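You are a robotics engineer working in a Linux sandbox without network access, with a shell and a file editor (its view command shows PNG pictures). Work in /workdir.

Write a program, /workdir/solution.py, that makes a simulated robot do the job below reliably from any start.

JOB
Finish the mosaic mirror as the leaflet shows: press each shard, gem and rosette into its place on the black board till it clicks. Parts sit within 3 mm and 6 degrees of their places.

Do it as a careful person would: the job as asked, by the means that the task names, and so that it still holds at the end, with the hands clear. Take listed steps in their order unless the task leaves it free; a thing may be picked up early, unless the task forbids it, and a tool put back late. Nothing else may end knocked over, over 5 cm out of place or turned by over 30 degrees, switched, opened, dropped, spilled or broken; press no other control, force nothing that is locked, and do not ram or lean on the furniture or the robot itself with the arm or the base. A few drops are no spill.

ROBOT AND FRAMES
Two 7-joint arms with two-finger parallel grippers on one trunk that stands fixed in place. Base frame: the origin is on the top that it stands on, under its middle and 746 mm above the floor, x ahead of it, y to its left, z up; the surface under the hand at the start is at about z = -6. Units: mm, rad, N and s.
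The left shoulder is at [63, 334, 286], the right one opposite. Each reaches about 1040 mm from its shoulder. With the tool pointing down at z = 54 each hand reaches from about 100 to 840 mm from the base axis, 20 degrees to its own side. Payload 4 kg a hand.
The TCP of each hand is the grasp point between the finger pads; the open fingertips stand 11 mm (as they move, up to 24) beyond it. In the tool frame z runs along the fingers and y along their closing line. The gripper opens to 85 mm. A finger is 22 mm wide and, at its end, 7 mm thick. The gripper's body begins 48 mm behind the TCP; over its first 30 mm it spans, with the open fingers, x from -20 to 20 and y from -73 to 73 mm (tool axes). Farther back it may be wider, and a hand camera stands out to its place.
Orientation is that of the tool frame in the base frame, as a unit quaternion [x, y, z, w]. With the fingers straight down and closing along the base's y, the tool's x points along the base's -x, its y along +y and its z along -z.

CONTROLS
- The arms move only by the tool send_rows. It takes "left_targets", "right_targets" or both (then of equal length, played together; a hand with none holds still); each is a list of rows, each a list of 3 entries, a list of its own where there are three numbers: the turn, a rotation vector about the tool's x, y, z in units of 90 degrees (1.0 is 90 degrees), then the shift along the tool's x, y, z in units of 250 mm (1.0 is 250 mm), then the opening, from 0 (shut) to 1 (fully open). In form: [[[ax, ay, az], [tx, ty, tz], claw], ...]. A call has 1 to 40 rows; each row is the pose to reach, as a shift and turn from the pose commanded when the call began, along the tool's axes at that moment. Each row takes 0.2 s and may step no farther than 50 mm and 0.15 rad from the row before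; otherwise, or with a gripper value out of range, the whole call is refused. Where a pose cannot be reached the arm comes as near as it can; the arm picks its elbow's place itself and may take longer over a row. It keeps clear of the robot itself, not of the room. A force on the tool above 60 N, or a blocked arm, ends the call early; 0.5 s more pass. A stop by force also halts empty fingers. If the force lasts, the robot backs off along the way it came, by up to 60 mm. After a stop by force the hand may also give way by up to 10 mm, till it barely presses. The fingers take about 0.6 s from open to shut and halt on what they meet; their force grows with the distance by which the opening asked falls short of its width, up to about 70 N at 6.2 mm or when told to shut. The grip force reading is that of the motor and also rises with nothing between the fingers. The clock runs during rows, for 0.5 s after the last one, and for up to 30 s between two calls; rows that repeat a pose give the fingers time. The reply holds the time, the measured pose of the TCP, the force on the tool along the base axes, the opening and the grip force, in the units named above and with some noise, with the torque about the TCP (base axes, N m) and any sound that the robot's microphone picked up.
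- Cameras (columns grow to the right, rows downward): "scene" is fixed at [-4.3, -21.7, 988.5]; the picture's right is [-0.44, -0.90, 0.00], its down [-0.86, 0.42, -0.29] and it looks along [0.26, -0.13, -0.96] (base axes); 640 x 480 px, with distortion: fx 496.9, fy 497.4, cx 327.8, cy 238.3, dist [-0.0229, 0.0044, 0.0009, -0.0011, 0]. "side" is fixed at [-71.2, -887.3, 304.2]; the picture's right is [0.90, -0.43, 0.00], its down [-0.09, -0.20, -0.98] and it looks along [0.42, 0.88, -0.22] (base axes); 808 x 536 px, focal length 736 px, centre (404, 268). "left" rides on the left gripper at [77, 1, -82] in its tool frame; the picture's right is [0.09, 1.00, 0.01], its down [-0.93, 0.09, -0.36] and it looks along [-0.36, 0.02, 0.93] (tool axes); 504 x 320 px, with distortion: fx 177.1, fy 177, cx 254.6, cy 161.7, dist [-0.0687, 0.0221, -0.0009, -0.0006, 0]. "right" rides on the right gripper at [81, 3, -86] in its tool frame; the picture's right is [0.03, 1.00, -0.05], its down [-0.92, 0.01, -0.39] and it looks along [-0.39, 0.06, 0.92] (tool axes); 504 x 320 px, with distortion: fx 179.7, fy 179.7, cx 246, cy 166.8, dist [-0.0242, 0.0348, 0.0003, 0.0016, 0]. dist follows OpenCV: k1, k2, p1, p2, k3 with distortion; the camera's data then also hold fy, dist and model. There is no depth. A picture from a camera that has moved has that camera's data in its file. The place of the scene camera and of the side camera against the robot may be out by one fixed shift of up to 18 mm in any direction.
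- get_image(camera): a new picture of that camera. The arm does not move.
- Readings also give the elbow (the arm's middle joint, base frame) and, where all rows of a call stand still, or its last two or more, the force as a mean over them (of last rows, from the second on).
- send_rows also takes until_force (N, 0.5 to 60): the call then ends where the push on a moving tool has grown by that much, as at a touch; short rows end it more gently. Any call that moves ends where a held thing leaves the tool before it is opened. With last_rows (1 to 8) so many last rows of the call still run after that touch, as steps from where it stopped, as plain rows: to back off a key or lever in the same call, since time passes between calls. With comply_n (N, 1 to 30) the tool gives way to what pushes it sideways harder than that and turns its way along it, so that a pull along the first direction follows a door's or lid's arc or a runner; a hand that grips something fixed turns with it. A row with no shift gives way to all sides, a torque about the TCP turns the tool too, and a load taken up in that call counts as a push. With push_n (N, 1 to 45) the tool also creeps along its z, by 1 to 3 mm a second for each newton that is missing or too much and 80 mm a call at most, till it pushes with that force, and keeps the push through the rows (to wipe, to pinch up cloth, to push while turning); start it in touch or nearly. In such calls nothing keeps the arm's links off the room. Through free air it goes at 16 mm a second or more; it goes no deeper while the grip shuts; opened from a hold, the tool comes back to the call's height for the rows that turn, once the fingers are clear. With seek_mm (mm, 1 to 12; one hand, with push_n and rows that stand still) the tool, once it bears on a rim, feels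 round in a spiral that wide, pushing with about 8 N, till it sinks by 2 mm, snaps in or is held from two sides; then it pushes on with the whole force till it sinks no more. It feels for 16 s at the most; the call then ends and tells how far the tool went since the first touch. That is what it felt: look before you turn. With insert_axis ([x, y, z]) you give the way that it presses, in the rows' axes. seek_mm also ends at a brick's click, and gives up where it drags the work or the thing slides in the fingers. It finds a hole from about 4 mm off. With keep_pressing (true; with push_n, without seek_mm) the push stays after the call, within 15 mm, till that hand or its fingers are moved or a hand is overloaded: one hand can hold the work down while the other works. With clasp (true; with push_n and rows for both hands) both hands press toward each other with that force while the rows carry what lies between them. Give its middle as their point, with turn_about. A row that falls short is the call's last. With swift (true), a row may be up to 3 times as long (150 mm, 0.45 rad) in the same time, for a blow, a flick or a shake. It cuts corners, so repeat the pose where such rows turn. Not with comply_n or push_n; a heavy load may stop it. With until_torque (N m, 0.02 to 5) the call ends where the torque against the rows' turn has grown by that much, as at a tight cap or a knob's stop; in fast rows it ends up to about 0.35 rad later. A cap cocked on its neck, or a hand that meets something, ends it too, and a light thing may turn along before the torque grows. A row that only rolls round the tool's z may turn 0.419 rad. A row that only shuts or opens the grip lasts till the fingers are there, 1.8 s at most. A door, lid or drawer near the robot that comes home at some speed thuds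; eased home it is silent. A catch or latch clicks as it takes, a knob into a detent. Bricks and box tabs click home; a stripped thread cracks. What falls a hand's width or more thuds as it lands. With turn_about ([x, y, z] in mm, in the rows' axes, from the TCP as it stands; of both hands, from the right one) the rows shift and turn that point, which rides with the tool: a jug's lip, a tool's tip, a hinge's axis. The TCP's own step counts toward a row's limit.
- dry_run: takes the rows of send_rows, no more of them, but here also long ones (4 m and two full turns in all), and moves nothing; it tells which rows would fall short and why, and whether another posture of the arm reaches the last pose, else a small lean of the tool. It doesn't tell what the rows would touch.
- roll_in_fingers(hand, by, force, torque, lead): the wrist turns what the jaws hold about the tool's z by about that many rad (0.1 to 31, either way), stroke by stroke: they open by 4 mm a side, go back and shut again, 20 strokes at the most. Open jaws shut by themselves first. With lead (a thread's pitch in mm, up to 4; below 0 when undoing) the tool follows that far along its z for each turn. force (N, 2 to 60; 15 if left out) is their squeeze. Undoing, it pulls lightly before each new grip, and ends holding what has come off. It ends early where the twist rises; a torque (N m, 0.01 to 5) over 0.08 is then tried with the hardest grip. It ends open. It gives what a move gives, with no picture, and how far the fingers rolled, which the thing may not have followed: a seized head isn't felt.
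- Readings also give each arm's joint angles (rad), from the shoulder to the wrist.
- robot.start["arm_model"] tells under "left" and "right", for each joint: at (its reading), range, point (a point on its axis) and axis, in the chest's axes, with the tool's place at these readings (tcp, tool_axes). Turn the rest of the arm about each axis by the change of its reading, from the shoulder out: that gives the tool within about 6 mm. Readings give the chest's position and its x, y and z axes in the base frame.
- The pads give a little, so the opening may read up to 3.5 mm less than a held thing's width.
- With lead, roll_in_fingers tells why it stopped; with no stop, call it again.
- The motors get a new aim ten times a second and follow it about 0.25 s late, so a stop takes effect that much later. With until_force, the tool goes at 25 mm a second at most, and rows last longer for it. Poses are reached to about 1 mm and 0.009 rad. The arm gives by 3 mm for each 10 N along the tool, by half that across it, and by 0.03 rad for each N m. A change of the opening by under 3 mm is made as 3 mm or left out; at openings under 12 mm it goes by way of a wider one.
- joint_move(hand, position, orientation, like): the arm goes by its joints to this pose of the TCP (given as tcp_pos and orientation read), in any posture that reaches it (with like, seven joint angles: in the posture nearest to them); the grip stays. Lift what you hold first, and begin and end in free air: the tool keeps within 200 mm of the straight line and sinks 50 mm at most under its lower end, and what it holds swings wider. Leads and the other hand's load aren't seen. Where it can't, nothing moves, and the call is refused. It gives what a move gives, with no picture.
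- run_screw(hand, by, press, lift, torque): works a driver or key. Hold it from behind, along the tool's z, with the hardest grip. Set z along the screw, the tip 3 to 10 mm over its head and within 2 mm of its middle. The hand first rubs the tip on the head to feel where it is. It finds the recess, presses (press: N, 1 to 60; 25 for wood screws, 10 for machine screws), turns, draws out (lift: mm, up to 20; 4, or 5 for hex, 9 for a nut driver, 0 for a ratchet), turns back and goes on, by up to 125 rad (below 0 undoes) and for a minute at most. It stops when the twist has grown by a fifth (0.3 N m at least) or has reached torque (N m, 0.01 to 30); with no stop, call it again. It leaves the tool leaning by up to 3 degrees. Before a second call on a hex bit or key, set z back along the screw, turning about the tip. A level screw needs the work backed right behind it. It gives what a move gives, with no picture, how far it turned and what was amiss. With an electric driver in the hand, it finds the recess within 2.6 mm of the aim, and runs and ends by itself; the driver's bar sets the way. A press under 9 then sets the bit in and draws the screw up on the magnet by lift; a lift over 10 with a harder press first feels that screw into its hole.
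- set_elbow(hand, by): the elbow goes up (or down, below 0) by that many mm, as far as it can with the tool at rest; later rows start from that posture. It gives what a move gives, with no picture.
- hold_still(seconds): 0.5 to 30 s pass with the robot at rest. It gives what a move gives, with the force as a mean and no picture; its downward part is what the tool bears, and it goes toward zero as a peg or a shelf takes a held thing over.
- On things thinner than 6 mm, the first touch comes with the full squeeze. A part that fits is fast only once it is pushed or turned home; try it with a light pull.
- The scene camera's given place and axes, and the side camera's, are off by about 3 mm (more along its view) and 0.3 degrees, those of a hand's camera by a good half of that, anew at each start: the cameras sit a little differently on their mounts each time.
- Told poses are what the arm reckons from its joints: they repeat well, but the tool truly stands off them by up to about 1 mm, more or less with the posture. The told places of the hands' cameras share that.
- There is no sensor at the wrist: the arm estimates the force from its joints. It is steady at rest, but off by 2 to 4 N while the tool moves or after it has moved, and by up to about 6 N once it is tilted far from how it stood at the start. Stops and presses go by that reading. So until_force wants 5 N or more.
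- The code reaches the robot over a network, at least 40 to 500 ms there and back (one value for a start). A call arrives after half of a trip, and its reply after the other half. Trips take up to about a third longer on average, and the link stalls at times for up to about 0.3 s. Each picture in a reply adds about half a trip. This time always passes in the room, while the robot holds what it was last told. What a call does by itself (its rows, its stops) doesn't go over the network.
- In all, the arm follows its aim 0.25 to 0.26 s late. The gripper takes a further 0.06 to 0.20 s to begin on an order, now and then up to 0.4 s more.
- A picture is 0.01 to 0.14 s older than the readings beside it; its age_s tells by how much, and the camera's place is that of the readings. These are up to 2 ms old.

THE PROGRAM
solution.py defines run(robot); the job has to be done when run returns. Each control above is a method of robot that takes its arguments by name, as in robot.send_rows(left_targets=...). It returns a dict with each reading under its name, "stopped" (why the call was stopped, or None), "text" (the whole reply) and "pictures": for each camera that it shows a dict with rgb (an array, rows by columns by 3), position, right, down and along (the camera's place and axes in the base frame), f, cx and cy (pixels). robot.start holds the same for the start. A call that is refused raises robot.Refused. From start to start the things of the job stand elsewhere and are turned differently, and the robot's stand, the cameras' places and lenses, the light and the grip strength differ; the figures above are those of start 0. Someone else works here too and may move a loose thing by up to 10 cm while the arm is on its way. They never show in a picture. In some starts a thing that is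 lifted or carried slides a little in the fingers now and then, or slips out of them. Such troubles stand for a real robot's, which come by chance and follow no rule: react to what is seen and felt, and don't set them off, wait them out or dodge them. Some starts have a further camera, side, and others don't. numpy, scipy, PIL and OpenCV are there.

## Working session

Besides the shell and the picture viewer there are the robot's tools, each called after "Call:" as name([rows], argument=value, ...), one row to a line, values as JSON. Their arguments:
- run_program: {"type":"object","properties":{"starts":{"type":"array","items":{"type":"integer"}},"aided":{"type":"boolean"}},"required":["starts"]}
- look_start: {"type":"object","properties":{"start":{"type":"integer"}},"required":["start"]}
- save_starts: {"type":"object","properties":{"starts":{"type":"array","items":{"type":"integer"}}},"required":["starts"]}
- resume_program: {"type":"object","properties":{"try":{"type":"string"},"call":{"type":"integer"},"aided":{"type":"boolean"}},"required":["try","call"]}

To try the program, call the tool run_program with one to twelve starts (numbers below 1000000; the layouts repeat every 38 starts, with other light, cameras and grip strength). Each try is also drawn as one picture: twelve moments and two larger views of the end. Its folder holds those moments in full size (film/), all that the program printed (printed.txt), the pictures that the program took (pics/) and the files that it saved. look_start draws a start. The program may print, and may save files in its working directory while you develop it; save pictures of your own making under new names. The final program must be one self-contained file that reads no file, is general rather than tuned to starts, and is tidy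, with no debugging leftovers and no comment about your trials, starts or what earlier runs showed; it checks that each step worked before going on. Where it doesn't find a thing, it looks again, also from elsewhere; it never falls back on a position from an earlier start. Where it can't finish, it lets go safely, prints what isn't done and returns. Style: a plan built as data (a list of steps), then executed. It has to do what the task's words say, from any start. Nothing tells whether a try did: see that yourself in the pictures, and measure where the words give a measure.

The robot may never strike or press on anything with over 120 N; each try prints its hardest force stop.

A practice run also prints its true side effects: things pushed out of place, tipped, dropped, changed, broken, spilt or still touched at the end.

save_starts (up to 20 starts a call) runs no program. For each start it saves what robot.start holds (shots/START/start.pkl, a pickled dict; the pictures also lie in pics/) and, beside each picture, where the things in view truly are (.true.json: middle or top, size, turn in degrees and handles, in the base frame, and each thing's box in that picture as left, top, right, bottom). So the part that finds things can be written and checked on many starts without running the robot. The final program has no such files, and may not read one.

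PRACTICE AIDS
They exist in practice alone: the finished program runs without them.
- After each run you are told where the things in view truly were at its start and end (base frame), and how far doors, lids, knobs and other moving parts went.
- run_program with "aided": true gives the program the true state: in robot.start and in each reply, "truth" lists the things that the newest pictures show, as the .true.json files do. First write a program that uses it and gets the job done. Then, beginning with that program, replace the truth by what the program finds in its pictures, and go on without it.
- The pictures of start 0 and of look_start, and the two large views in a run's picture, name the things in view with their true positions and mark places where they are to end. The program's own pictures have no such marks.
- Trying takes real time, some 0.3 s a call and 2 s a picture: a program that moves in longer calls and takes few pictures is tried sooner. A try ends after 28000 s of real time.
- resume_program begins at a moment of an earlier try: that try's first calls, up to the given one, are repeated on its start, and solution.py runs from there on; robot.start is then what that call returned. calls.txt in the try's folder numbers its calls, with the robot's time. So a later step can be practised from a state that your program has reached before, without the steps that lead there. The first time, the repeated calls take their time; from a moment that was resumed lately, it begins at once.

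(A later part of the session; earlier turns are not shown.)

```bash
cd /workdir && cat src/h_job.py
```

```text
# ---------------------------------------------------------------- the job

LEAFLET = [("teal", "pink", "yellow", "blue"), ("red", "green", "purple", "orange"), ("gem",) * 2, ("rosette",) * 4]

# Places to look from: along and across the row of trays, the height, and the tool's spin toward the outside.
BOARD_STATIONS = [(0, 0, 190, 0.0), (0, 40, 90, -1.6), (0, 0, 80, 0.0), (0, -40, 90, 1.6)]
TRAY_STATIONS = [(40, 420, 280, -1.2), (70, 310, 200, 1.2), (-70, 300, 220, -0.4)]
MORE_STATIONS = [(-150, 480, 220, 0.0), (130, 330, 170, -1.5), (110, 100, 170, 1.5), (-60, 120, 170, -1.0), (0, 0, 150, 1.2)]
# Places from which to look at a part, along the tool's axes.
SIDE_STATIONS = [(-40, 135, -65), (-10, 50, -85)]


class Job:
    def __init__(self, robot):
        self.robot, self.sounds = robot, []
        self.arms = [Arm(robot, side, self.sounds) for side in ("left", "right")]
        self.scene = Camera((12, 12, 12, 0.005, 0.005, 0.005))
        self.bench = None

    @property
    def planner(self):
        return Planner(self.bench, self.arms)

    def obstacles(self):
        unknown = [box((-999, -999, -99), (999, 999, 275))]
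        return self.planner.obstacles() if self.bench else Bench.POST + unknown

    def park(self, but=None):
        for arm in self.arms:
            if arm is not but:
                arm.park(self.obstacles())

    # -- looking

    def scene_view(self):
        picture = self.robot.get_image(camera="scene")["pictures"]["scene"]
        return View(picture, self.scene, [solid for arm in self.arms for solid in arm.solids()])

    def tour(self, arm, stations):
        """Views from those of the stations that the arm can get to."""
        self.park(but=arm)
        views = []
        for x, y, height, spin in stations:
            point = moved(self.bench.board.row, (x, y * arm.outward, 0))
            with suppress(NoWay):
                arm.travel(arm.above(point, height, spin * arm.outward), self.obstacles(), FULL_OPENING)
                views.append(arm.look())
        return views

    def touch_board(self, arm):
        """The height of the board's face, as the fingertips feel it."""
        spots = moved(self.bench.board.sized, at_height(rectangle(224, 116), 0))
        start = min((arm.above(spot, spot[2] + tip_depth(0) + 10, 0) for spot in spots),
                    key=lambda pose: abs(length(pose[:2, 3] - arm.shoulder[:2]) - 420))
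        arm.travel(shift(z=20) @ start, self.obstacles(), 0)
        arm.go(start, rest=0)
        met, height = arm.feel(shift(z=-22) @ start, 6), arm.tool[2, 3] - tip_depth(0)
        arm.go(shift(z=30) @ start, rest=0)
        if not met:
            raise Setback("the board was not felt")
        return height

    def get_bearings(self):
        """Finds the board, and with it how each camera truly sits."""
        self.clear_away()
        cameras = [arm.camera for arm in self.arms]
        for camera in [self.scene, *cameras]:
            camera.mount[:] = 0
        scene = self.scene_view()
        rough = Board.search(scene).fitted([scene], (3, 2, 1.5), leeway=(30, 30, 1, 0.2, 0.05))
        self.bench = bench = Bench(rough)
        wide, close, heights = [], [], []
        for arm in self.arms:
            wide += self.tour(arm, TRAY_STATIONS)
            views = self.tour(arm, BOARD_STATIONS)
            board = bench.board.fitted(views[:1], (8, 6, 4, 2)).right_way_round(views[:1])
            bench.board = board.fitted(views, (6, 3, 2, 1.5), cameras=[arm.camera])
            if len(views) < 3 or min(bench.board.agreement([view]) for view in views) < 0.6:
                raise Setback("the board is not where it seemed to be")
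            heights.append(self.touch_board(arm))
            wide, close = wide + views[:1], close + views
        self.park()
        scene = self.scene_view()
        if np.ptp(heights) > 2 or rough.agreement([scene]) < 0.4 or length((rough.slid([scene]).pose - rough.pose)[:3, 3]) > 2:
            raise Setback("the board has moved")
        bench.board.pose[2, 3] = np.mean(heights)
        bench.board = bench.board.fitted(close, (4, 2, 1.5), leeway=(9, 9, 0.01, 0.1, 0.05), cameras=cameras)
        self.scene.mount[:3] = (bench.board.pose - rough.pose)[:3, 3] @ scene.told[:3, :3]
        bench.board.fitted([scene], (4, 2, 1.5), leeway=[1e-4] * 5, cameras=[self.scene])
        bench.survey([scene, *wide])
        bench.locate([scene, *wide])

    def track_board(self, views, solids=()):
        """Brings the board's pose up to date."""
        before = self.bench.board
        board = before.slid(views, solids)
        if board.agreement(views, solids) < 0.6:
            more = [] if any(view.camera is self.scene for view in views) else [self.scene_view()]
            board = find_moved_board(views + more, before, solids).slid(views, solids)
            if board.agreement(views, solids) < 0.5 and length(board.holes - before.holes).max() > 5:
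                raise Setback("the board is not in sight")
        self.bench.board = board

    def look_around(self):
        """Finds everything anew, from more places if a part is missing."""
        views = []
        for stations in (BOARD_STATIONS[:1] + TRAY_STATIONS[::-1], MORE_STATIONS):
            views += [view for arm in sorted(self.arms, key=lambda arm: arm.parked) for view in self.tour(arm, stations)]
            self.park()
            scene = self.scene_view()
            self.track_board([scene, *views])
            self.bench.survey([scene, *views])
            self.bench.locate([scene, *views])
            if len(self.bench.loose) == len(self.bench.wanted()):
                return

    def inspect(self, move):
        """Looks at a part from the side, at a stray rosette from two sides, and then from where the fingers go down."""
        arm, part, views = move.arm, move.part, []
        over, solids = self.planner.hover(move.pick, move.load), self.obstacles()
        stray = bool(part.shape.pin) and not part.is_over(self.bench.sockets)
        centred, opening = pose_of(move.pick[:3, :3], part.middle), part.shape.width + 14
        nearer = np.copysign(1, moved(inverse(centred), arm.aim[:3, 3])[1])
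        for (x, y, z), side in itertools.product(SIDE_STATIONS[not stray:], (nearer, -nearer)):
            station = centred @ shift(x, side * y, z)
            if len(views) < 1 + stray and arm.can_pass(station, over, solids, opening):
                with suppress(NoWay):
                    arm.travel(station, solids, opening)
                    views.append(arm.look())
        arm.travel(over, solids, move.opening)
        views.append(arm.look())
        if not self.bench.inspect(views, part):
            raise Setback(f"the {part.shape.kind} part is not where it was")

    # -- handling

    def choose(self, moves):
        """The first of the moves that the robot can carry out."""
        for move in moves:
            if self.planner.legs(move):
                self.park(but=move.arm)
                if move.arm.can_follow(*self.planner.legs(move)):
                    return move
        raise Setback("there is no way to take the part")

    def approach(self, offer):
        """Chooses a move from what is offered and looks closely, till the choice holds for what is seen there."""
        move = self.choose(offer())
        for _ in range(4):
            seen, over = move, self.planner.hover(move.pick, move.load)
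            self.inspect(seen)
            same = (m for m in itertools.islice(offer(), 4) if m.arm is seen.arm and m.part is seen.part
                    and length(untwist(inverse(over) @ m.pick)[3:]) < 0.3)
            move = self.choose(itertools.chain(same, offer()))
            if move.arm is seen.arm and move.part is seen.part:
                break
        return move

    def take(self, move):
        """Grips the part and lifts it. The pads centre it; along them it lies as the hand came down."""
        arm, over = move.arm, self.planner.hover(move.pick, move.load)
        arm.travel(over, self.obstacles(), move.opening)
        if arm.feel(move.pick, 9) and length((arm.tool - move.pick)[:3, 3]) > 2:
            raise Setback("the fingers met something on their way down")
        move.grip = move.grip @ twist(untwist(inverse(move.pick) @ arm.tool) * (1, 0, 1, 0, 1, 0))
        arm.grip(0)
        if abs(arm.width - move.part.shape.width) > 3.5:
            arm.grip(max(move.opening, arm.width + 2 * RELEASE_GAP))
            raise Setback("the fingers did not close on the part's sides")
        arm.go(over, step=15.0)

    def aim_at_seat(self, move, seat):
        """Holds the part over its seat, sees how both truly lie, and corrects the move."""
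        arm, shape, planner = move.arm, move.part.shape, self.planner
        for _ in range(3):
            over = planner.hover(move.place, move.load)
            arm.travel(over, planner.obstacles(move.part), load=move.load)
            if arm.width < shape.width - 5:
                raise Setback("the part has slipped out")
            view = arm.look()
            held = fit_held(view, shape, arm.tool @ inverse(move.grip), arm.tool)
            print("held", round(held.score, 2), untwist(move.grip @ inverse(arm.tool) @ held.pose) * [1, 1, 1, 57, 57, 57])  # DBG
            move.grip = inverse(held.pose) @ arm.tool
            self.track_board([view], [held.solid] + [part.solid for part in self.bench.loose if part is not move.part])
            move.goal = self.bench.board.pose @ seat
            change = untwist(inverse(over) @ planner.hover(move.place, move.load))
            if length(change[:3]) < 10 and length(change[3:]) < 0.15:
                return

    def let_go(self, move):
        move.arm.grip(move.part.shape.width + 2 * RELEASE_GAP)
        move.part.pose, move.part.pressed = move.goal, False
        move.arm.go(shift(z=35) @ move.arm.aim)

    def insert(self, move):
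        """Takes the part to its seat and presses it in, unless it stays too high to be in it."""
        arm, shape, seat = move.arm, move.part.shape, inverse(self.bench.board.pose) @ move.goal
        self.take(move)
        for width in (4, 7, 10):
            self.aim_at_seat(move, seat)
            arm.follow(through([arm.aim] + [shift(z=z) @ move.place for z in (21, 8 + shape.pin)], 10.0))
            idle = arm.force
            arm.feel(shift(z=-8) @ move.place, 6)
            print("contact", untwist(inverse(move.goal) @ arm.tool @ inverse(move.grip))[:3], arm.clicked)  # DBG
            if shape.pin and not arm.clicked and (arm.tool - move.place)[2, 3] > 3:
                arm.seek(width)
                print("sought", untwist(inverse(move.goal) @ arm.tool @ inverse(move.grip))[:3], arm.clicked)  # DBG
            if arm.clicked or (arm.tool - move.place)[2, 3] < 6.5:
                arm.press(idle)
                break
        self.let_go(move)

    def touch(self, move):
        """Rests the shut fingertips on the part, and gives the force that was read in free air."""
        arm = move.arm
        arm.travel(shift(z=10) @ move.pick, self.obstacles(), 0)
        idle = arm.force
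        if not arm.feel(shift(z=-10) @ move.pick, 5):
            raise Setback("the part was not felt")
        return idle

    def press_from_above(self, move):
        move.arm.press(self.touch(move))
        move.part.pressed = True
        move.arm.go(shift(z=35) @ move.arm.aim, move.part.shape.width + 14)

    def lay_down(self, move):
        """Puts the part where it can be taken better."""
        arm = move.arm
        self.take(move)
        arm.travel(self.planner.hover(move.place, move.load), self.planner.obstacles(move.part), load=move.load)
        arm.feel(shift(z=-6) @ move.place, 6)
        self.let_go(move)

    def drag(self, move):
        arm = move.arm
        self.touch(move)
        arm.wipe(move.place @ inverse(move.pick) @ arm.aim)
        move.part.pose = move.goal
        arm.go(shift(z=30) @ arm.aim)

    def sits(self, move, seat):
        """Looks whether the part that the arm has just left is in its seat."""
        bench, shape, view = self.bench, move.part.shape, move.arm.look()
        self.track_board([view], [part.solid for part in bench.loose])
        place = bench.board.pose @ seat
        seen = fit_part([view], shape, place, (2, 2, 0.05, 1e-3, 1e-3, 0.02), solids=bench.board.mosaic())
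        print("seated", round(seen.score, 2), untwist(inverse(place) @ seen.pose)[[0, 1, 5]] * [1, 1, 57], bench.board.pose[:2, 3], round(yaw_of(bench.board.pose) * 57.3, 1))  # DBG
        return seen.score > 0.3 and shape.alike(seen.pose, place, 3.0, np.radians(6))

    def fit(self, kind, number):
        """Brings a part of this kind into its seat with this number, till it has clicked and is seen to sit there."""
        bench, shape = self.bench, self.bench.shapes[kind]
        actions = {"fit": self.insert, "press": self.press_from_above, "lay": self.lay_down, "drag": self.drag}
        seat, detours = shape.seats[number], 0
        for _ in range(7):
            parts = [part for part in bench.loose if part.shape is shape]
            if not parts:
                raise Setback(f"no {kind} part is in sight")
            move = self.approach(lambda: self.planner.moves(parts, bench.board.pose @ seat, detours))
            print("==", kind, move.action, move.arm.side, move.part.middle, f"s{move.part.score:.2f} tilt{tilt_of(move.part.pose):.2f} lean{np.arccos(-move.grip[2, 2]):.2f} c{move.cost:.1f}")  # DBG
            actions[move.action](move)
            detours += move.action in ("lay", "drag")
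            if move.arm.clicked and move.part in parts and self.sits(move, seat):
                bench.loose.remove(move.part)
                bench.board.seated.append((shape, seat))
                self.sounds.clear()
                return
        raise Setback("the part does not click into its seat")

    # -- the plan

    def free_hands(self):
        """Sets down whatever a hand still holds, and lifts the hands off the work."""
        for arm in self.arms:
            with suppress(Setback):
                if arm.opening == 0 and arm.width > 8:
                    arm.feel(shift(z=-120) @ arm.aim, 6)
                    arm.grip(arm.width + 2 * RELEASE_GAP)
                if arm.aim[2, 3] < 90:
                    arm.go(shift(z=95 - arm.aim[2, 3]) @ arm.aim)

    def clear_away(self):
        self.free_hands()
        for arm in self.arms:
            with suppress(Setback):
                arm.park(self.obstacles())
        self.park()

    def carry_out(self, step):
        """Tries a step several times, with a fresh look after each setback. Tells whether it worked."""
        for attempt in range(step.tries):
            try:
                if attempt and step.looks_again:
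                    self.look_around()
                step.action(self, *step.arguments)
                return True
            except (Setback, self.robot.Refused) as trouble:
                print(f"{step.name}: {trouble}")
                self.free_hands()
        return False


@dataclass
class Step:
    name: str
    action: object
    arguments: tuple = ()
    tries: int = 4
    looks_again: bool = False


def build_plan():
    plan = [Step("find the board and the parts", Job.get_bearings)]
    for kinds in LEAFLET:
        for k, kind in enumerate(kinds):
            number = kinds[:k].count(kind)
            name = f"the {kind} shard" if kind in SHARDS else f"{kind} {number + 1}"
            plan.append(Step(f"press in {name}", Job.fit, (kind, number), tries=8, looks_again=True))
    return plan + [Step("move the hands clear", Job.clear_away)]


def run(robot):
    job, plan = Job(robot), build_plan()
    for k, step in enumerate(plan):
        if not job.carry_out(step):
            with suppress(Setback, robot.Refused):
                job.clear_away()
            print("Not done:", "; ".join(step.name for step in plan[k:]))
            return
    print("The mosaic mirror is finished.")
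```

```bash
cd /workdir && cat src/f_arm.py
```

```text
# ---------------------------------------------------------------- the arms

DOWN = turn(y=np.pi)
WRIST = (0.0, 0.0, -309.5)
NEAREST_WRIST, FARTHEST_WRIST, MOST_LEAN = 252.0, 718.0, 0.95
LOWEST_ELBOW, PARK_BEARING, HARDEST_PUSH = 365.0, 0.7, 52.0


class Setback(Exception):
    """A step did not work out; it may be tried again."""


class NoWay(Setback):
    """An arm has no free way to a pose, and has not moved."""


def between(start, end, step=45.0):
    """Poses from just after the start to the end, near enough together to be rows."""
    motion = untwist(inverse(start) @ end)
    count = int(max(1, np.ceil(length(motion[:3]) / step), np.ceil(length(motion[3:]) / 0.14)))
    return [start @ twist(motion * k / count) for k in range(1, count + 1)]


def through(poses, step=45.0):
    return [pose for a, b in zip(poses, poses[1:]) for pose in between(a, b, step)]


def surface_points(low, high, spacing):
    axes = [np.linspace(a, b, int(np.ceil((b - a) / spacing)) + 1) for a, b in zip(low, high)]
    points = np.array(list(itertools.product(*axes)))
    return points[np.sum(np.isclose(points, low) | np.isclose(points, high), 1) >= 2]


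class Arm:
    """One arm with its gripper and its camera. It adds the clicks and pops that it hears to a list of sounds."""

    def __init__(self, robot, side, sounds):
        self.robot, self.side, self.sounds = robot, side, sounds
        start, model = robot.start, robot.start["arm_model"][side]
        chest = pose_of(np.transpose(start["chest axes"]), start["chest position"])
        self.rest, self.limits = np.array(model["at"]), np.transpose(model["range"])
        self.pivots, self.axes = moved(chest, model["point"]), np.array(model["axis"]) @ chest[:3, :3].T
        self.rest_tool = chest @ pose_of(np.transpose(model["tool_axes"]), model["tcp"])
        self.shoulder = np.array([*self.pivots[0, :2], self.pivots[1, 2]])
        self.outward = np.sign(self.shoulder[1])
        self.read(start)
        self.aim, self.opening = self.tool, FULL_OPENING
        self.camera = Camera((3, 3, 3, 0.004, 0.004, 0.004))
        self.bracket = inverse(self.tool) @ View(start["pictures"][side], self.camera).told
        self.hulls, self.parked = {}, False
        self.column = [placed(prism(polygon(radius, 12), low, high), shift(*self.shoulder[:2]))
                       for radius, low, high in ((52, -50, 335), (80, 335, 760))]

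    def read(self, reply):
        value = lambda name: np.array(reply[f"{self.side}_{name}"], float)
        self.tool = pose_of(Rotation.from_quat(value("orientation")).as_matrix(), value("tcp_pos"))
        self.joints, self.force, self.width = value("joint angles"), value("contact_force"), float(value("grip_width"))

    @property
    def clicked(self):
        return bool(self.sounds) and self.sounds[-1] != "pop"

    # -- kinematics

    def forward(self, joints):
        """The tool's pose, and the joints' places and axes."""
        chain, pivots, axes = np.eye(4), np.zeros((7, 3)), np.zeros((7, 3))
        for k, angle in enumerate(joints - self.rest):
            pivots[k], axes[k] = moved(chain, self.pivots[k]), chain[:3, :3] @ self.axes[k]
            step = turn(*self.axes[k] * angle)
            step[:3, 3] = self.pivots[k] - step[:3, :3] @ self.pivots[k]
            chain = chain @ step
        return chain @ self.rest_tool, pivots, axes

    def joints_along(self, joints, poses):
        """The joint angles after following these poses with the least motion, or None if the arm can't.

        The elbow has to stay above what stands on and beside the table.
        """
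        low, high = np.minimum(self.limits[0] + 0.02, joints), np.maximum(self.limits[1] - 0.02, joints)
        lowest = min(self.forward(joints)[1][3, 2] - 5, LOWEST_ELBOW)
        for pose in poses:
            before = joints
            for _ in range(8):
                tool, pivots, axes = self.forward(joints)
                spin = cv2.Rodrigues(pose[:3, :3] @ tool[:3, :3].T)[0][:, 0]
                miss = np.concatenate([(pose[:3, 3] - tool[:3, 3]) / 300, spin])
                if length(miss) < 0.004:
                    break
                slopes = np.hstack([np.cross(axes, tool[:3, 3] - pivots) / 300, axes])
                joints = np.clip(joints + slopes @ np.linalg.solve(slopes.T @ slopes + 1e-4 * np.eye(6), miss), low, high)
            else:
                return None
            if np.abs(joints - before).max() > 0.6 or pivots[3, 2] < lowest:
                return None
        return joints

    def strain(self, tools):
        """How awkward these poses are: 0 for an easy one, infinite for one out of range."""
        wrists = tools[..., :3, :3] @ WRIST + tools[..., :3, 3] - self.shoulder
        reach, lean = length(wrists), np.arccos(np.clip(-tools[..., 2, 2], -1, 1))
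        spin = wrapped(np.arctan2(tools[..., 0, 1], -tools[..., 1, 1]) - np.arctan2(wrists[..., 1], wrists[..., 0]))
        strain = 2 * lean + 0.1 * np.abs(spin) + np.maximum(np.abs(spin) - 2.2, 0) * 3
        strain += np.maximum(285 - reach, 0) / 30 + np.maximum(reach - 660, 0) / 40
        return np.where((reach > NEAREST_WRIST) & (reach < FARTHEST_WRIST) & (lean < MOST_LEAN + 0.05), strain, np.inf)

    def stance(self, tool):
        """A pose as the arm sees it: the wrist's bearing and distance, and the tool's height, lean and spin."""
        wrist = moved(tool, WRIST) - self.shoulder
        bearing = np.arctan2(wrist[1], wrist[0])
        upright = turn(z=-bearing) @ tool @ turn(x=np.pi)
        lean = unit(np.cross((0, 0, 1), upright[:3, 2])) * tilt_of(upright)
        return np.array([bearing, length(wrist[:2]), tool[2, 3], lean[0], lean[1], yaw_of(turn(*-lean) @ upright)])

    def from_stance(self, stance):
        bearing, distance, height, lean_x, lean_y, spin = stance
        wrist = shift(*self.shoulder) @ turn(z=bearing) @ shift(distance)
        tool = wrist @ turn(lean_x, lean_y) @ turn(z=spin) @ turn(x=np.pi) @ shift(z=-WRIST[2])
        return shift(z=height - tool[2, 3]) @ tool

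    def above(self, point, height, spin):
        """The upright pose at this height over a point, or as near to that as is easy for the arm."""
        away = point[:2] - self.shoulder[:2]
        rise = height - WRIST[2] - self.shoulder[2]
        distance = np.clip(length(away), 270 if height < 150 else 215, np.sqrt(690 ** 2 - rise ** 2))
        return self.from_stance([np.arctan2(away[1], away[0]), distance, height, 0, 0, spin])

    def sweeps(self, start, end):
        """Ways to swing round the shoulder from one pose to another: one for each sense of the tool's spin."""
        a, b = self.stance(start), self.stance(end)
        for extra in (0, -2 * np.pi * np.sign(b[5] - a[5])):
            change = b - a + (0, 0, 0, 0, 0, extra)
            if abs(change[5]) > 6.0:
                continue
            fine = [self.from_stance(a + change * k / 8) for k in range(9)]
            steps = np.array([untwist(inverse(p) @ q) for p, q in zip(fine, fine[1:])])
            count = int(8 * max(length(steps[:, :3]).max() / 44, length(steps[:, 3:]).max() / 0.135)) + 1
            yield [self.from_stance(a + change * k / count) for k in range(1, count + 1)]

    def hull(self, opening):
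        """Points on the hand, in the tool's frame: those of the fingertips, and those of all that is behind them."""
        opening = round(opening)
        if opening not in self.hulls:
            boxes = gripper_boxes(opening)
            tips = np.vstack([surface_points(*corners, 5.5) for corners in boxes[:4]])
            rest = [surface_points(*corners, 22) for corners in boxes[4:-1]]
            rest.append(moved(self.bracket, surface_points((-14, -14, -27), (14, 14, 2), 30)))
            rest.append(surface_points((30, -46, -185), (80, 46, -145), 48))
            rest += [at_height(polygon(40 if z > -150 else 46, 10), z) for z in range(-75, -360, -40)]
            self.hulls[opening] = tips, np.vstack(rest)
        return self.hulls[opening]

    def clearance(self, tools, opening, solids, load=np.zeros((0, 3))):
        """For each of these poses, the least room between the solids and the hand with its load."""
        tips, rest = self.hull(opening)
        points = np.vstack([load, tips, rest])
        spare = np.where(np.arange(len(points)) < len(points) - len(rest), 0.0, 4.0)
        tools = np.reshape(tools, (-1, 4, 4))
        world = (points @ tools[:, :3, :3].transpose(0, 2, 1) + tools[:, None, :3, 3]).astype(np.float32)
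        return np.min(gap_to_any(solids, world) - spare, axis=1)

    def routes(self, start, joints, goal, solids, opening, load=np.zeros((0, 3))):
        """Free ways from one pose to another, the lowest first, each with the joint angles at its end."""
        ends = np.array([start, goal])
        room, low = np.minimum(self.clearance(ends, opening, solids, load), 4.0), ends[:, 2, 3].min()
        if room[1] < 1.0:
            return
        for height in low + np.array([0, 15, 35, 70, 130, 220]):
            first, last = (shift(z=max(height - pose[2, 3], 0)) @ pose for pose in (start, goal))
            for sweep in self.sweeps(first, last):
                poses = through([start, first, first, *sweep, last, goal])
                fine = np.array(through([start, *poses], 16))
                needed = np.min(room - 1 + (8 - room) * length(fine[:, None, :3, 3] - ends[:, :3, 3]) / 100, 1, initial=7)
                if np.all(self.clearance(fine, opening, solids, load) > needed):
                    after = self.joints_along(joints, poses)
                    if after is not None:
                        yield poses, after

    def can_pass(self, station, goal, solids, opening):
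        """Whether the arm has room at a station, and gets there and on to the goal."""
        if self.strain(station) == np.inf or self.clearance(station, opening, solids)[0] < 6:
            return False
        return any(any(self.routes(station, joints, goal, solids, opening))
                   for _, joints in itertools.islice(self.routes(self.aim, self.joints, station, solids, opening), 1))

    def travel(self, goal, solids, opening=None, load=np.zeros((0, 3))):
        widest = max(self.width, opening or 0)
        for poses, _ in itertools.islice(self.routes(self.aim, self.joints, goal, solids, widest, load), 6):
            if self.can_follow(poses):
                return self.follow(poses, opening)
        raise NoWay(f"the {self.side} arm finds no way")

    def solids(self):
        """Boxes round the arm's links and hand, as it stands."""
        _, pivots, _ = self.forward(self.joints)
        ends = [(*self.shoulder[:2], -20), self.shoulder, pivots[3], moved(self.tool, WRIST)]
        solids = [placed(box((-46, -75, -356), (100, 75, 25)), self.tool)]
        for a, b in zip(np.array(ends), ends[1:]):
            z = unit(b - a)
            x = unit(np.cross(z, (0.6, 0.8, 0.01)))
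            solids.append(placed(prism(polygon(48, 12), -30, length(b - a) + 45), pose_of(np.array([x, np.cross(z, x), z]).T, a)))
        return solids

    # -- motion

    def rows(self, poses, opening):
        """Rows for the poses. Each rotation vector carries on from the one before, also past half a turn."""
        rows, last = [], np.zeros(3)
        for pose in poses:
            motion = untwist(inverse(self.aim) @ pose)
            last = min((motion[3:] + k * 2 * np.pi * unit(motion[3:]) for k in (0, -1)), key=lambda v: length(v - last))
            rows.append([(last / (np.pi / 2)).tolist(), (motion[:3] / 250).tolist(), float(np.clip(opening / FULL_OPENING, 0, 1))])
        return {f"{self.side}_targets": rows}

    def can_follow(self, *legs):
        """Asks the robot whether it reaches all the poses of these legs, one after the other."""
        some = [leg[k] for leg in legs for k in np.unique(np.linspace(len(leg) - 1, 0, 40 // len(legs)).round().astype(int))]
        try:
            return "every row is in reach" in self.robot.dry_run(**self.rows(some, self.opening))["text"]
        except self.robot.Refused:
            return False

    def play(self, poses, opening=None, pushing=False, **options):
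        """Sends one call of rows and gives back why it stopped early, if it did.

        Rows count from the commanded pose, the aim. That is where the tool is, unless it pushes on something.
        """
        self.opening, self.parked = self.opening if opening is None else opening, False
        reply = self.robot.send_rows(**self.rows(poses, self.opening), **options)
        self.read(reply)
        self.sounds += re.findall("snap|click|pop", str(reply.get("heard")))
        trouble = reply["stopped"] or ("out of reach" if "out of reach" in reply["text"] else None)
        self.aim = poses[-1] if pushing and not trouble else self.tool
        return trouble

    def follow(self, poses, opening=None, rest=1):
        poses = poses + poses[-1:] * rest
        for first in range(0, len(poses), 40):
            trouble = self.play(poses[first:first + 40], opening)
            if trouble:
                raise Setback(f"the {self.side} arm did not get there: {trouble}")

    def go(self, pose, opening=None, step=20.0, rest=1):
        self.follow(between(self.aim, pose, step), opening, rest)

    def feel(self, pose, force, opening=None):
        """Moves slowly toward a pose and tells whether it met something on the way."""
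        trouble = self.play(between(self.aim, pose, 4.0), opening, until_force=force)
        if trouble == "out of reach":
            raise Setback(f"the {self.side} arm cannot reach")
        return trouble is not None

    def seek(self, width):
        """Feels round for the hole that the held part's pin has just missed."""
        self.play([self.aim] * 2, push_n=12, seek_mm=width, insert_axis=(-self.aim[2, :3]).tolist())

    def wipe(self, pose):
        """Goes slowly to a pose, with a light push on what is under the fingertips."""
        self.play([self.aim] * 3 + between(self.aim, pose, 4.0), push_n=10)

    def press(self, idle):
        """Pushes straight down, harder and harder, till something clicks, then eases off. Idle is the reading in free air."""
        for _ in range(10):
            push = self.force - idle
            if self.clicked or push[2] > HARDEST_PUSH - 2:
                break
            deeper = shift(*np.clip(push[:2] / 8, -1.5, 1.5), -min((HARDEST_PUSH - push[2]) / 3.5 + 0.5, 10))
            if self.play(between(self.aim, deeper @ self.aim, 3.0) + [deeper @ self.aim], pushing=True):
                break
        self.go(self.tool, step=8.0)

    def park(self, solids):
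        """Goes up and out of the other arm's and the scene camera's way, with the elbow straight over the shoulder."""
        if not self.parked:
            pose = self.from_stance([self.outward * PARK_BEARING, 262, 450, 0, 0, 0])
            try:
                self.travel(pose, solids, FULL_OPENING)
            except NoWay:
                self.play(between(self.aim, self.above(self.tool[:3, 3], 400, self.stance(self.tool)[5])))
                if self.tool[2, 3] < 350:
                    raise
            if abs(wrapped(self.joints[2])) > 0.25 or length((self.tool - pose)[:3, 3]) > 20:
                like = [-PARK_BEARING, -0.12, 0, self.joints[3], 0, self.joints[5], 0]
                self.read(self.robot.joint_move(hand=self.side, position=pose[:3, 3].tolist(), like=like,
                                                orientation=Rotation.from_matrix(pose[:3, :3]).as_quat().tolist()))
            self.aim, self.parked = self.tool, True

    def grip(self, opening):
        self.follow([self.aim], opening, rest=0)

    def look(self):
        picture = self.robot.get_image(camera=self.side)["pictures"][self.side]
        return View(picture, self.camera, [placed(box(*b), self.tool) for b in gripper_boxes(min(self.width, FULL_OPENING))])
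```

```bash
cd /workdir && cat src/e_room.py; cat t30.py; cat dbg.py; cat hooks.py tail_dbg.py; cat build.sh
```

```text
# ---------------------------------------------------------------- the things around the board

TUB_HEIGHT, CLOTH_HEIGHT, LAMP_HEIGHT = 98.0, 130.0, 320.0
LEAFLET_WIDTH, LEAFLET_LEAN = 420.0, np.radians(62)


def stepped(image, cells, axis):
    return np.roll(image, -cells, axis)


def edginess(colours, _, axis):
    colours = cv2.blur(colours, (1, 7) if axis else (7, 1))
    return np.tanh(contrast(stepped(colours, 1, axis) - stepped(colours, -1, axis), colours) / 0.08)


def ridginess(colours, _, axis):
    light = np.log(cv2.blur(colours.mean(-1), (1, 7) if axis else (7, 1)) + 10)
    return np.tanh(np.maximum(light - np.maximum(stepped(light, 4, axis), stepped(light, -4, axis)), 0) / 0.1)


def paper_edge(colours, seen, axis):
    blue = np.log(cv2.blur(colours[..., 2], (3, 3)) + 10)
    paper = np.clip((blue - np.percentile(blue[seen], 35) - 0.1) / 0.35, 0, 1)
    return np.tanh(np.maximum(stepped(blue, 2, axis) - stepped(blue, -2, axis), 0) / 0.25) * stepped(paper, 3, axis)


def find_moved_board(views, board, solids):
    """The board, found by its outline around where it was."""
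    grid = Plan2D((-340, -340), (340, 340), 2.0, board.pose)
    _, pose = grid.best_place(views, sides(rectangle(*BOARD_SIZE[:2]) * board.scale), edginess, [0.0],
                              np.radians(np.arange(-60, 60, 1.5)), (-140, -140), (140, 140))
    return Board(pose, board.scale, board.seated).slid(views, solids)


def find_trays(views, board):
    """The poses of the trays' tops."""
    trays = []
    for side in (1, -1):
        grid = Plan2D((-340, -300), (400, 300), 2.0, board.row @ shift(y=side * 330))
        lines = sides(rectangle(*TRAY_SIZE[:2]) * board.scale)
        score, pose = grid.best_place(views, lines, edginess, [TRAY_SIZE[2] * board.scale],
                                      np.radians(np.arange(-25, 25.1, 1)), (-180, -145), (240, 145))
        trays += [pose] * bool(score > 0.4)
    return trays


def find_tubs(views, board):
    """Solids over the laundry tubs and what stands beyond them, from the rims' corners that are nearest to the board."""
    solids = []
    for mirror in (np.eye(4), np.diag([1, -1, 1, 1])):
        grid = Plan2D((-240, 280), (460, 740), 2.0, board.row @ mirror)
        score, pose = grid.best_place(views, [((15, 0), (240, 0)), ((0, 15), (0, 160))], ridginess, (78, 84, 90, 96),
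                                      np.radians(np.arange(-6, 6.1, 1.5)), (-220, 300), (210, 570))
        pose[2, 3] = board.table
        if score > 0.25:
            solids += [placed(box((-7, -7, -50), (320, 240, TUB_HEIGHT)), pose),
                       placed(box((30, 25, -50), (300, 240, CLOTH_HEIGHT)), pose),
                       placed(box((-200, 250, -50), (500, 600, LAMP_HEIGHT)), pose)]
    return solids


def find_leaflet(views, board):
    """A solid over the leaflet's stand, from the lower edge of the paper."""
    half = LEAFLET_WIDTH / 2
    grid = Plan2D((60, -460), (440, 460), 2.0, board.row)
    _, pose = grid.best_place(views, [((0, -half), (0, half))], paper_edge, [1.0], np.radians(np.arange(-20, 20.1, 1)),
                              (100, -220), (380, 220))
    slope = (-np.sin(LEAFLET_LEAN), 0, np.cos(LEAFLET_LEAN), -3)
    return placed(np.vstack([slope, box((-50, -half - 12, -50), (300, half + 12, 275))]), pose)


@dataclass
class Bench:
    """What is known about the work: the board, the trays, what stands around them, and the parts."""
    POST = [prism(polygon(52, 8), -50, 140), box((0, -36, 80), (80, 36, 135)), box((-250, -40, 0), (35, 40, 1200))]
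    board: Board
    shapes: dict = field(default_factory=dict)
    trays: list = field(default_factory=list)
    fixtures: list = field(default_factory=list)
    loose: list = field(default_factory=list)
    sockets: list = field(default_factory=list)  # the holes in the trays in which the rosettes stood

    def with_part(self, old, new):
        return replace(self, loose=[new if part is old else part for part in self.loose])

    def survey(self, views):
        """Finds the trays, the tubs and the leaflet. The trays tell how each camera shows grey."""
        self.shapes = self.shapes or {kind: Shape(kind, self.board.scale) for kind in [*HUES, "gem"]}
        self.trays = find_trays(views, self.board)
        self.fixtures = find_tubs(views, self.board) + [find_leaflet(views, self.board)]
        patch = at_height(np.mgrid[-100:101:20, -80:81:20].reshape(2, -1).T, 0)
        points = np.vstack([moved(tray, patch) for tray in self.trays or [self.board.pose]])
        for camera in {view.camera for view in views}:
            colours = np.vstack([view.colours(view.project(points)[None])[0][view.sees(points, self.fixtures)]
                                 for view in views if view.camera is camera])
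            if len(colours) > 30:
                camera.grey = np.median((colours + 1) / (colours.mean(1, keepdims=True) + 1), 0)

    def supports(self):
        """The solids that parts may lie on."""
        tray = prism(rectangle(*TRAY_SIZE[:2]) * self.board.scale, -50, 0)
        table = np.array([(0, 0, 1, -self.board.table)])
        return [table] + [placed(tray, pose) for pose in self.trays] + self.board.solids()

    def solids(self, without=None):
        return self.supports() + [part.solid for part in self.loose if part is not without] + self.fixtures + self.POST

    def level(self, points):
        """The height of the supports under these points."""
        return np.max([np.where(gap_to(solid[:-2], points) <= 0, -solid[-1, 3], self.board.table)
                       for solid in self.supports()[1:]], 0)

    def wanted(self):
        """The shapes of all parts that are not yet in the board."""
        return [shape for shape in self.shapes.values()
                for _ in range(len(shape.seats) - sum(done is shape for done, _ in self.board.seated))]

    def settled(self, shape, pose, nudge):
        """How a part that is about at this pose would come to rest, with its weight nudged to one side."""
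        for _ in range(3):
            points, centre = moved(pose, shape.skin), moved(pose, shape.middle)
            x, y = (points[:, :2] - centre[:2] - nudge).T
            drop, *lean = linprog([1, 0, 0], np.column_stack([-np.ones(len(x)), -y, x]), points[:, 2] - self.level(points),
                                  bounds=[(None, None), (-0.3, 0.3), (-0.3, 0.3)]).x
            pose = shift(*centre) @ shift(z=drop) @ turn(*lean) @ shift(*-centre) @ pose
            if length(lean) < 0.02:
                break
        return pose

    def views_of(self, views, shape, pose, share=0.6):
        return [view for view in views if view.sees(moved(pose, shape.skin), self.fixtures).mean() > share]

    def fit_tile(self, views, shape, pose, reaches):
        """Fits a shard or a gem to the views: lying flat, or in each way in which it could lean there."""
        def fit(start, give, reaches=(2.5, 1.5, 1)):
            return fit_part(views, shape, start, (20, 20, 12 * give, give, give, 0.5), reaches)

        rough = fit(pose, 0.01, reaches).pose
        levels = self.level(moved(rough, shape.skin))
        uneven = np.ptp(levels) > 2
        rests = [shift(*rough[:2, 3], levels.max()) @ turn(z=yaw_of(rough))]
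        options = [fit(rests[0], 1e-4)]
        options[0].score -= 0.15 * (self.level(options[0].middle + at_height(5 * SPOKES, 0)).max() < levels.max() - 4)
        for nudge in 7 * SPOKES[::4] if uneven else [np.zeros(2)]:
            rest = self.settled(shape, rough, nudge)
            if not any(shape.alike(rest, other, 5, 0.08) for other in rests):
                rests.append(rest)
                rest = self.settled(shape, fit(rest, 0.002).pose, nudge) if uneven else rest
                options.append(fit(rest, 0.01 if tilt_of(rest) > 0.02 else 1e-4))
                options[-1].score -= 0.04 * (tilt_of(rest) > 0.02)
        if 0.3 < best_of(options).score < 0.65:
            options.append(fit(fit(rough, 0.1, reaches).pose, 0.1))
            options[-1].score -= 0.2
        return best_of(options)

    def fit_rosette(self, views, shape, pose, reaches):
        """Fits a rosette to the views: with its pin in a hole, or in each way in which it could lie outside of one."""
        def fit(rest, yaw, level):
            start = shift(*rough.middle[:2], level) @ turn(z=yaw) @ shift(-moved(rest, shape.middle)[0]) @ rest
            return fit_part(views, shape, start, (20, 20, 1e-3, 1e-4, 1e-4, 0.01 + 0.3 * abs(rest[2, 0])), (2.5, 1.5, 1))

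        rough = fit_part(views, shape, pose, (20, 20, 0.5, 1e-4, 1e-4, 0.01), reaches)
        level = self.level(rough.middle)
        at_hole = len(self.sockets) < len(shape.seats) or rough.is_over([*self.sockets, *self.board.holes])
        sunk = fit(np.eye(4), yaw_of(pose), level)
        if rough.score < 0.25 or at_hole and sunk.score > 0.8:
            return sunk
        options = [fit(rest, yaw, level) for rest in shape.rests
                   for yaw in yaw_of(level_axes(pose)) + np.arange(8 if abs(rest[2, 2]) < 0.99 else 1) * np.pi / 4]
        for option in sorted(options, key=lambda option: -option.score)[:3]:
            leeway = (20, 20, 5, 1e-4, 1e-4 + 0.05 * abs(option.pose[2, 0]), 0.1)
            options.append(fit_part(views, shape, option.pose, leeway, axes=level_axes(option.pose)))
            options[-1].score -= 0.08
        lying = best_of(options)
        return sunk if sunk.score - lying.score > (-0.1 if at_hole else 0.15) else lying

    def refit(self, views, shape, pose, reaches=(4, 2.5)):
        """Fits a loose part that is about at this pose to the nearest views that show it."""
        views = sorted(self.views_of(views, shape, pose), key=lambda view: length(view.eye - pose[:3, 3]))[:4]
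        if not views:
            return Sighting(shape, pose)
        best = (self.fit_rosette if shape.pin else self.fit_tile)(views, shape, pose, reaches)
        best.score -= 0.3 * np.median([colour_miss(shape.kind, view, outline_in(view, shape, best.pose)) for view in views])
        return best

    def inspect(self, views, part):
        """Fits a part to close views, also turned by quarters, and tells whether it is still there."""
        shape, away = part.shape, unit((part.middle - views[-1].eye) * (1, 1, 0))
        options = [self.refit(views, shape, shift(*by * away) @ part.pose, (2,)) for by in (0, -3, 3)]
        best = best_of(options + [self.refit(views, shape, part.pose, (7, 4, 2.5))])
        if shape.pin and not best.toppled:
            best.pose = best.pose @ turn(z=petal_angle(views, best))
        if not shape.pin and shape.radius < 36:
            turns = [shift(*shape.middle) @ turn(z=k * np.pi / 2) @ shift(*-shape.middle) for k in (1, 2, 3)]
            best = best_of([best] + [self.refit(views, shape, best.pose @ quarter) for quarter in turns
                                     if not shape.alike(quarter, np.eye(4), 1, 0.1)])
        if best.score > 0.45:
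            part.pose, part.score = best.pose, best.score
        return best.score > 0.45

    def guesses(self, views, shapes):
        """Shapes and poses that may explain the blobs in the views: a few for each place."""
        found = []
        for view in views:
            for hull in blobs(view, self.board.table + 16, self.fixtures):
                place = view.on_level(hull.mean(0), self.board.table + 18)[0]
                if any(gap_to(solid, place) < 0 for solid in self.board.mosaic()):
                    continue
                for shape in shapes:
                    unlike = colour_miss(shape.kind, view, hull)
                    if unlike < 1.2:
                        found += [(miss + unlike + 0.5 * (rest[2, 3] > 0), shape, pose)
                                  for rest in [np.eye(4)] + shape.rests[1:3]
                                  for miss, pose in matches(view, hull, shape, shift(z=self.level(place)) @ rest)]
        kept = []
        for _, shape, pose in sorted(found, key=lambda entry: entry[0]):
            near = [(other, at) for other, at in kept if length(at[:2, 3] - pose[:2, 3]) < 18]
            same = [at for other, at in near if other is shape]
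            if len(near) < 6 and not (shape.pin and len(same) > 1) and not any(shape.alike(at, pose, 5, 0.3) for at in same):
                kept.append((shape, pose))
        return kept

    def locate(self, views):
        """Finds the loose parts anew. Those that were known and are out of these views are kept."""
        wanted = self.wanted()
        sightings = [self.refit(views, part.shape, part.pose) if self.views_of(views, part.shape, part.pose, 0.9)
                     else Sighting(part.shape, part.pose, min(part.score, 0.55)) for part in self.loose]
        sightings += [self.refit(views, shape, pose) for shape, pose in self.guesses(views, set(wanted))]
        places = []
        for sighting in sorted(sightings, key=lambda s: -s.score):
            if sighting.score > 0.4:
                place = next((place for place in places if gap_to(sighting.solid, place[0].middle) < 6), None)
                places.append([sighting]) if place is None else place.append(sighting)
        table = [[next((s for s in place if s.shape is shape), None) for shape in wanted] for place in places]
        scores = np.reshape([[s.score - 0.35 if s else 0 for s in row] for row in table], (len(places), len(wanted)))
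        self.loose = [table[i][j] for i, j in zip(*linear_sum_assignment(scores, maximize=True)) if table[i][j]]
        if len(self.sockets) < len(Board.HOLES):
            self.sockets = [part.pose[:3, 3] for part in self.loose if part.shape.pin]
from dbg import *; from tr import *
import sys,lib
np.set_printoptions(precision=1)
D=pickle.load(open('benches.pkl','rb'))
s,k=int(sys.argv[1]),sys.argv[2]
st=start(s); B=D[s]
class R: start=st
arms=[Arm(R,h,[]) for h in('left','right')]
for a in arms: a.aim=a.from_stance([a.outward*.7,262,450,0,0,0]); a.joints=a.joints_along(np.array([-.7,-.12,0,1.51,0,1.75,0]),[a.aim])
pl=Planner(B,arms); sh=B.shapes[k]; parts=[p for p in B.loose if p.shape is sh]
order='teal pink yellow blue red green purple orange gem'.split(); B.loose=[p for p in B.loose if p.shape.kind not in order[:order.index(k)]]
print(parts[0].middle,tilt_of(parts[0].pose),np.degrees(yaw_of(parts[0].pose)))
room=ELBOW_ROOM.copy(); lib.ELBOW_ROOM=room-[0,0,0,1000]
for m in itertools.islice(pl.moves(parts,B.board.pose@sh.seats[0],0),int(sys.argv[3])):
    L=pl.legs(m); o=''
    if L:
        q=m.arm.joints; E=[]
        for P in L[0]+L[1]:
            q=m.arm.joints_along(q,[P])
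            if q is None: break
            E.append(m.arm.forward(q)[1][3])
        E=np.array(E); g=gap_to(room,E); o=(q is not None,round(g.max()),E[g.argmax()],int(g.argmax()),len(L[0]))
    print(m.action,m.arm.side,round(m.cost,1),m.arm.stance(m.pick),o)
v=View(st['pictures']['scene'],Camera(None)); im=scene_of(v,B,2)
for so in B.fixtures: draw_solid(im,v,so,(0,255,0),2,B.board.table)
cv2.imwrite('v/o.png',cv2.resize(im,(900,675)))
from lib import *
import pickle
np.set_printoptions(precision=2,suppress=True,linewidth=170)
def crop(view,sights,size=240,centre=None,half=None):
    s=sights[0] if sights else None
    if centre is None:
        u=view.project(moved(s.pose,s.shape.vertices)); centre=(u.min(0)+u.max(0))/2; half=np.ptp(u,axis=0).max()*.65+4
    k=size/2/half
    M=np.array([[k,0,size/2-k*centre[0]],[0,k,size/2-k*centre[1]]])
    im=cv2.warpAffine(np.clip(view.rgb,0,255).astype(np.uint8)[:,:,::-1].copy(),M,(size,size),flags=cv2.INTER_CUBIC)
    for s in sights:
        f=lambda X:((view.project(moved(s.pose,X))-centre)*k+size/2)
        h=cv2.convexHull(f(s.shape.vertices).astype(np.float32))
        cv2.polylines(im,[np.round(h*16).astype(np.int32)],True,(255,255,0),1,cv2.LINE_AA,4)
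        for a,b in s.shape.creases(moved(inverse(s.pose),view.eye)):
            cv2.polylines(im,[np.round(f(np.array([a,b]))*16).astype(np.int32)],False,(0,0,0),1,cv2.LINE_AA,4)
    return im
def label(im,t,y=12): cv2.putText(im,t,(2,y),0,.42,(0,0,0),3); cv2.putText(im,t,(2,y),0,.42,(255,255,255),1); return im
def sheet(ims,cols,fn='v/o.png'):
    ims=list(ims)
    while len(ims)%cols: ims.append(ims[0]*0)
    cv2.imwrite(fn,np.vstack([np.hstack(ims[i:i+cols]) for i in range(0,len(ims),cols)]))
def tool_of(r,h): return pose_of(Rotation.from_quat(r[h+'_orientation']).as_matrix(),r[h+'_tcp_pos'])
def kind_of(t):
    w=t['name'].split()
    return w[0] if w[-1]=='shard' else w[-1] if w[-1] in('gem','rosette') else None
def true_pose(t,shape):
    seat=shape.seats[0].copy(); seat[:3,3]=0
    v=moved(seat,shape.vertices); c=(v.min(0)+v.max(0))/2
    if shape.pin: c[2]=(15*shape.scale-shape.pin)/2
    return shift(*t['centre'])@turn(z=np.radians(t['yaw']))@shift(*-c)@seat
def true_board(T):
    b=[t for t in T if 'board' in t['name']][0]; s=b['size'][0]/306
    return Board(shift(*b['centre'])@turn(z=np.radians(b['yaw']))@shift(0,-11.65*s,4.7*s),s)
import glob
def mkview(d):
    v=View.__new__(View); v.__dict__.update(d); v.rgb=v.rgb.astype(np.float32)
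    if 'mount' in d: v.camera=CAMS.setdefault(tuple(d['mount']),Camera(None,d['mount']))
    return v
CAMS={}
def survey(s):
    f=sorted(glob.glob(f'runs/00[89]_start{s}/log.pkl'))[-1]
    L,b,T=pickle.load(open(f,'rb'))
    return [mkview(d) for t,d in L],Board(b['pose'],b['scale'])
def bgr(v,size=None):
    im=np.clip(v.rgb,0,255).astype(np.uint8)[:,:,::-1].copy()
    return cv2.resize(im,size,interpolation=cv2.INTER_AREA) if size else im
SURV=[0,2,5,6,7,10,11,17,18,37]
def draw_solid(im,v,solid,col,k=1,zmin=None):
    from scipy.spatial import HalfspaceIntersection
    from scipy.optimize import linprog
    if zmin is not None: solid=np.vstack([solid,(0,0,-1,zmin)])
    c=linprog([0,0,0,-1],A_ub=np.column_stack([solid[:,:3],np.ones(len(solid))]),b_ub=-solid[:,3],bounds=(None,None)).x[:3]
    P=HalfspaceIntersection(solid,c).intersections; on=np.abs(P@solid[:,:3].T+solid[:,3])<1e-4
    for i in range(len(P)):
        for j in range(i):
            if (on[i]&on[j]).sum()>=2:
                u=v.project(np.linspace(P[i],P[j],12))*k
                if np.abs(u).max()<3000: cv2.polylines(im,[np.round(u*16).astype(np.int32)],False,col,1,cv2.LINE_AA,4)
import lib,functools
SHP=functools.lru_cache(None)(Shape)
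def unsnap(o):
    if isinstance(o,(list,tuple)): return type(o)(map(unsnap,o))
    if isinstance(o,dict):
        if '@' not in o: return {k:unsnap(v) for k,v in o.items()}
        if o['@']=='Shape': return SHP(o['kind'],o['scale'])
        if o['@']=='Camera': return CAMS.setdefault(tuple(o['mount'])+tuple(o['grey'])+tuple(o['leeway']),Camera(o['leeway'],o['mount'].copy(),o['grey']))
        c=getattr(lib,o['@']); x=c.__new__(c); x.__dict__.update({k:unsnap(v) for k,v in o.items() if k!='@'})
        if o['@']=='Arm' and not isinstance(x.column,list): x.column=[x.column]
        if o['@']=='Bench': x.__dict__.setdefault('sockets',[])
        if o['@']=='View': x.rgb=x.rgb.astype(np.float32)
        return x
    return o.copy() if isinstance(o,np.ndarray) else o
@functools.lru_cache(2)
def _ev(run): return pickle.load(open(sorted(glob.glob(f'runs/*{run}/events.pkl'))[-1],'rb'))
def events(run,name,lo=0,hi=10**6): return [unsnap(e) for e in _ev(run) if e['name']==name and lo<=e['n']<=hi]
def scene_of(v,bench,k=1):
    im=bgr(v,tuple(v.size*k))
    for p in bench.loose:
        if v.sees(p.middle[None])[0]: cv2.polylines(im,[np.round((outline_in(v,p.shape,p.pose)+.5)*k*16-8).astype(np.int32)],True,(255,255,0),1,cv2.LINE_AA,4)
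    for t in bench.trays: draw_solid(im,v,placed(prism(rectangle(*TRAY_SIZE[:2])*bench.board.scale,-1,0),t),(0,0,255),k)
    draw_solid(im,v,bench.board.solids()[0],(0,255,0),k,bench.board.pose[2,3]-1)
    return im


def install_hooks(G, count, events):
    memo = {}

    def snap(o):
        n = type(o).__name__
        if n == "Shape":
            return {"@": n, "kind": o.kind, "scale": o.scale}
        if n == "Arm":
            return {"@": n, **{k: snap(v) for k, v in vars(o).items() if k not in ("robot", "hulls")}, "hulls": {}}
        if n in ("View", "Camera", "Board", "Bench", "Sighting", "Move"):
            d = {k: snap(v) for k, v in vars(o).items() if k != "rgb"}
            if n == "View":
                d["rgb"] = memo.setdefault(id(o.rgb), (o.rgb, o.rgb.astype(np.uint8)))[1]
            return {"@": n, **d}
        if isinstance(o, (list, tuple)):
            return type(o)(map(snap, o))
        if isinstance(o, dict):
            return {k: snap(v) for k, v in o.items()}
        return o.copy() if isinstance(o, np.ndarray) else o if isinstance(o, (int, float, str, bool, np.generic)) else None

    def hook(owner, name):
        f = getattr(G[owner], name) if owner else G[name]

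        def g(*a, **k):
            state = lambda: snap([{"bench": x.bench, "arms": x.arms} if type(x).__name__ in ("Job", "Planner") else x for x in a])
            e = {"n": count(), "name": name, "args": state()}
            events.append(e)
            r = f(*a, **k)
            e["after"], e["result"] = state(), snap(r)
            return r
        setattr(G[owner], name, g) if owner else G.__setitem__(name, g)
    for owner, name in (("Bench", "inspect"), ("Bench", "locate"), ("Job", "track_board"), ("Planner", "moves"), ("", "fit_held")):
        hook(owner, name)


np.set_printoptions(precision=1, suppress=True, linewidth=200)
_run = run


def run(robot):
    import builtins, pickle, time, traceback
    calls, out, real = [], open("log.txt", "w"), builtins.print

    def log(*a):
        real(f"[{len(calls)}]", *a, file=out, flush=True)
        if len(a) < 3 and isinstance(a[0], str) and " " in a[0]:
            real(f"[{len(calls)}]", " ".join(map(str, a))[:150])
    globals()["print"] = log

    class Spy:
        start, Refused = robot.start, robot.Refused

        def __getattr__(self, name):
            def call(**k):
                try:
                    r = getattr(robot, name)(**k)
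                except robot.Refused as e:
                    calls.append((name, k, str(e))); log("REFUSED", name, str(e)[:200]); raise
                calls.append((name, k, {a: b for a, b in r.items() if a != "truth"}))
                if r.get("heard") and name != "dry_run":
                    side = "left" if "left_targets" in k else "right"
                    log("heard", r["heard"], r.get(side + "_contact_force"))
                if name == "dry_run" and "every row" not in r["text"]:
                    log("dry", "-", r["text"][:170].replace("\n", " "))
                return r
            return call
    t, events = time.process_time(), []
    install_hooks(globals(), lambda: len(calls), events)
    try:
        _run(Spy())
    finally:
        log("cpu", round(time.process_time() - t), "s")
        pickle.dump((robot.start, calls), open("calls.pkl", "wb"))
        pickle.dump(events, open("events.pkl", "wb"))
cd /workdir; cat src/[a-z]_*.py > lib.py
if [ "$1" = final ]; then grep -v '# DBG' lib.py > solution.py; else cat lib.py hooks.py tail_dbg.py > solution.py; fi
```

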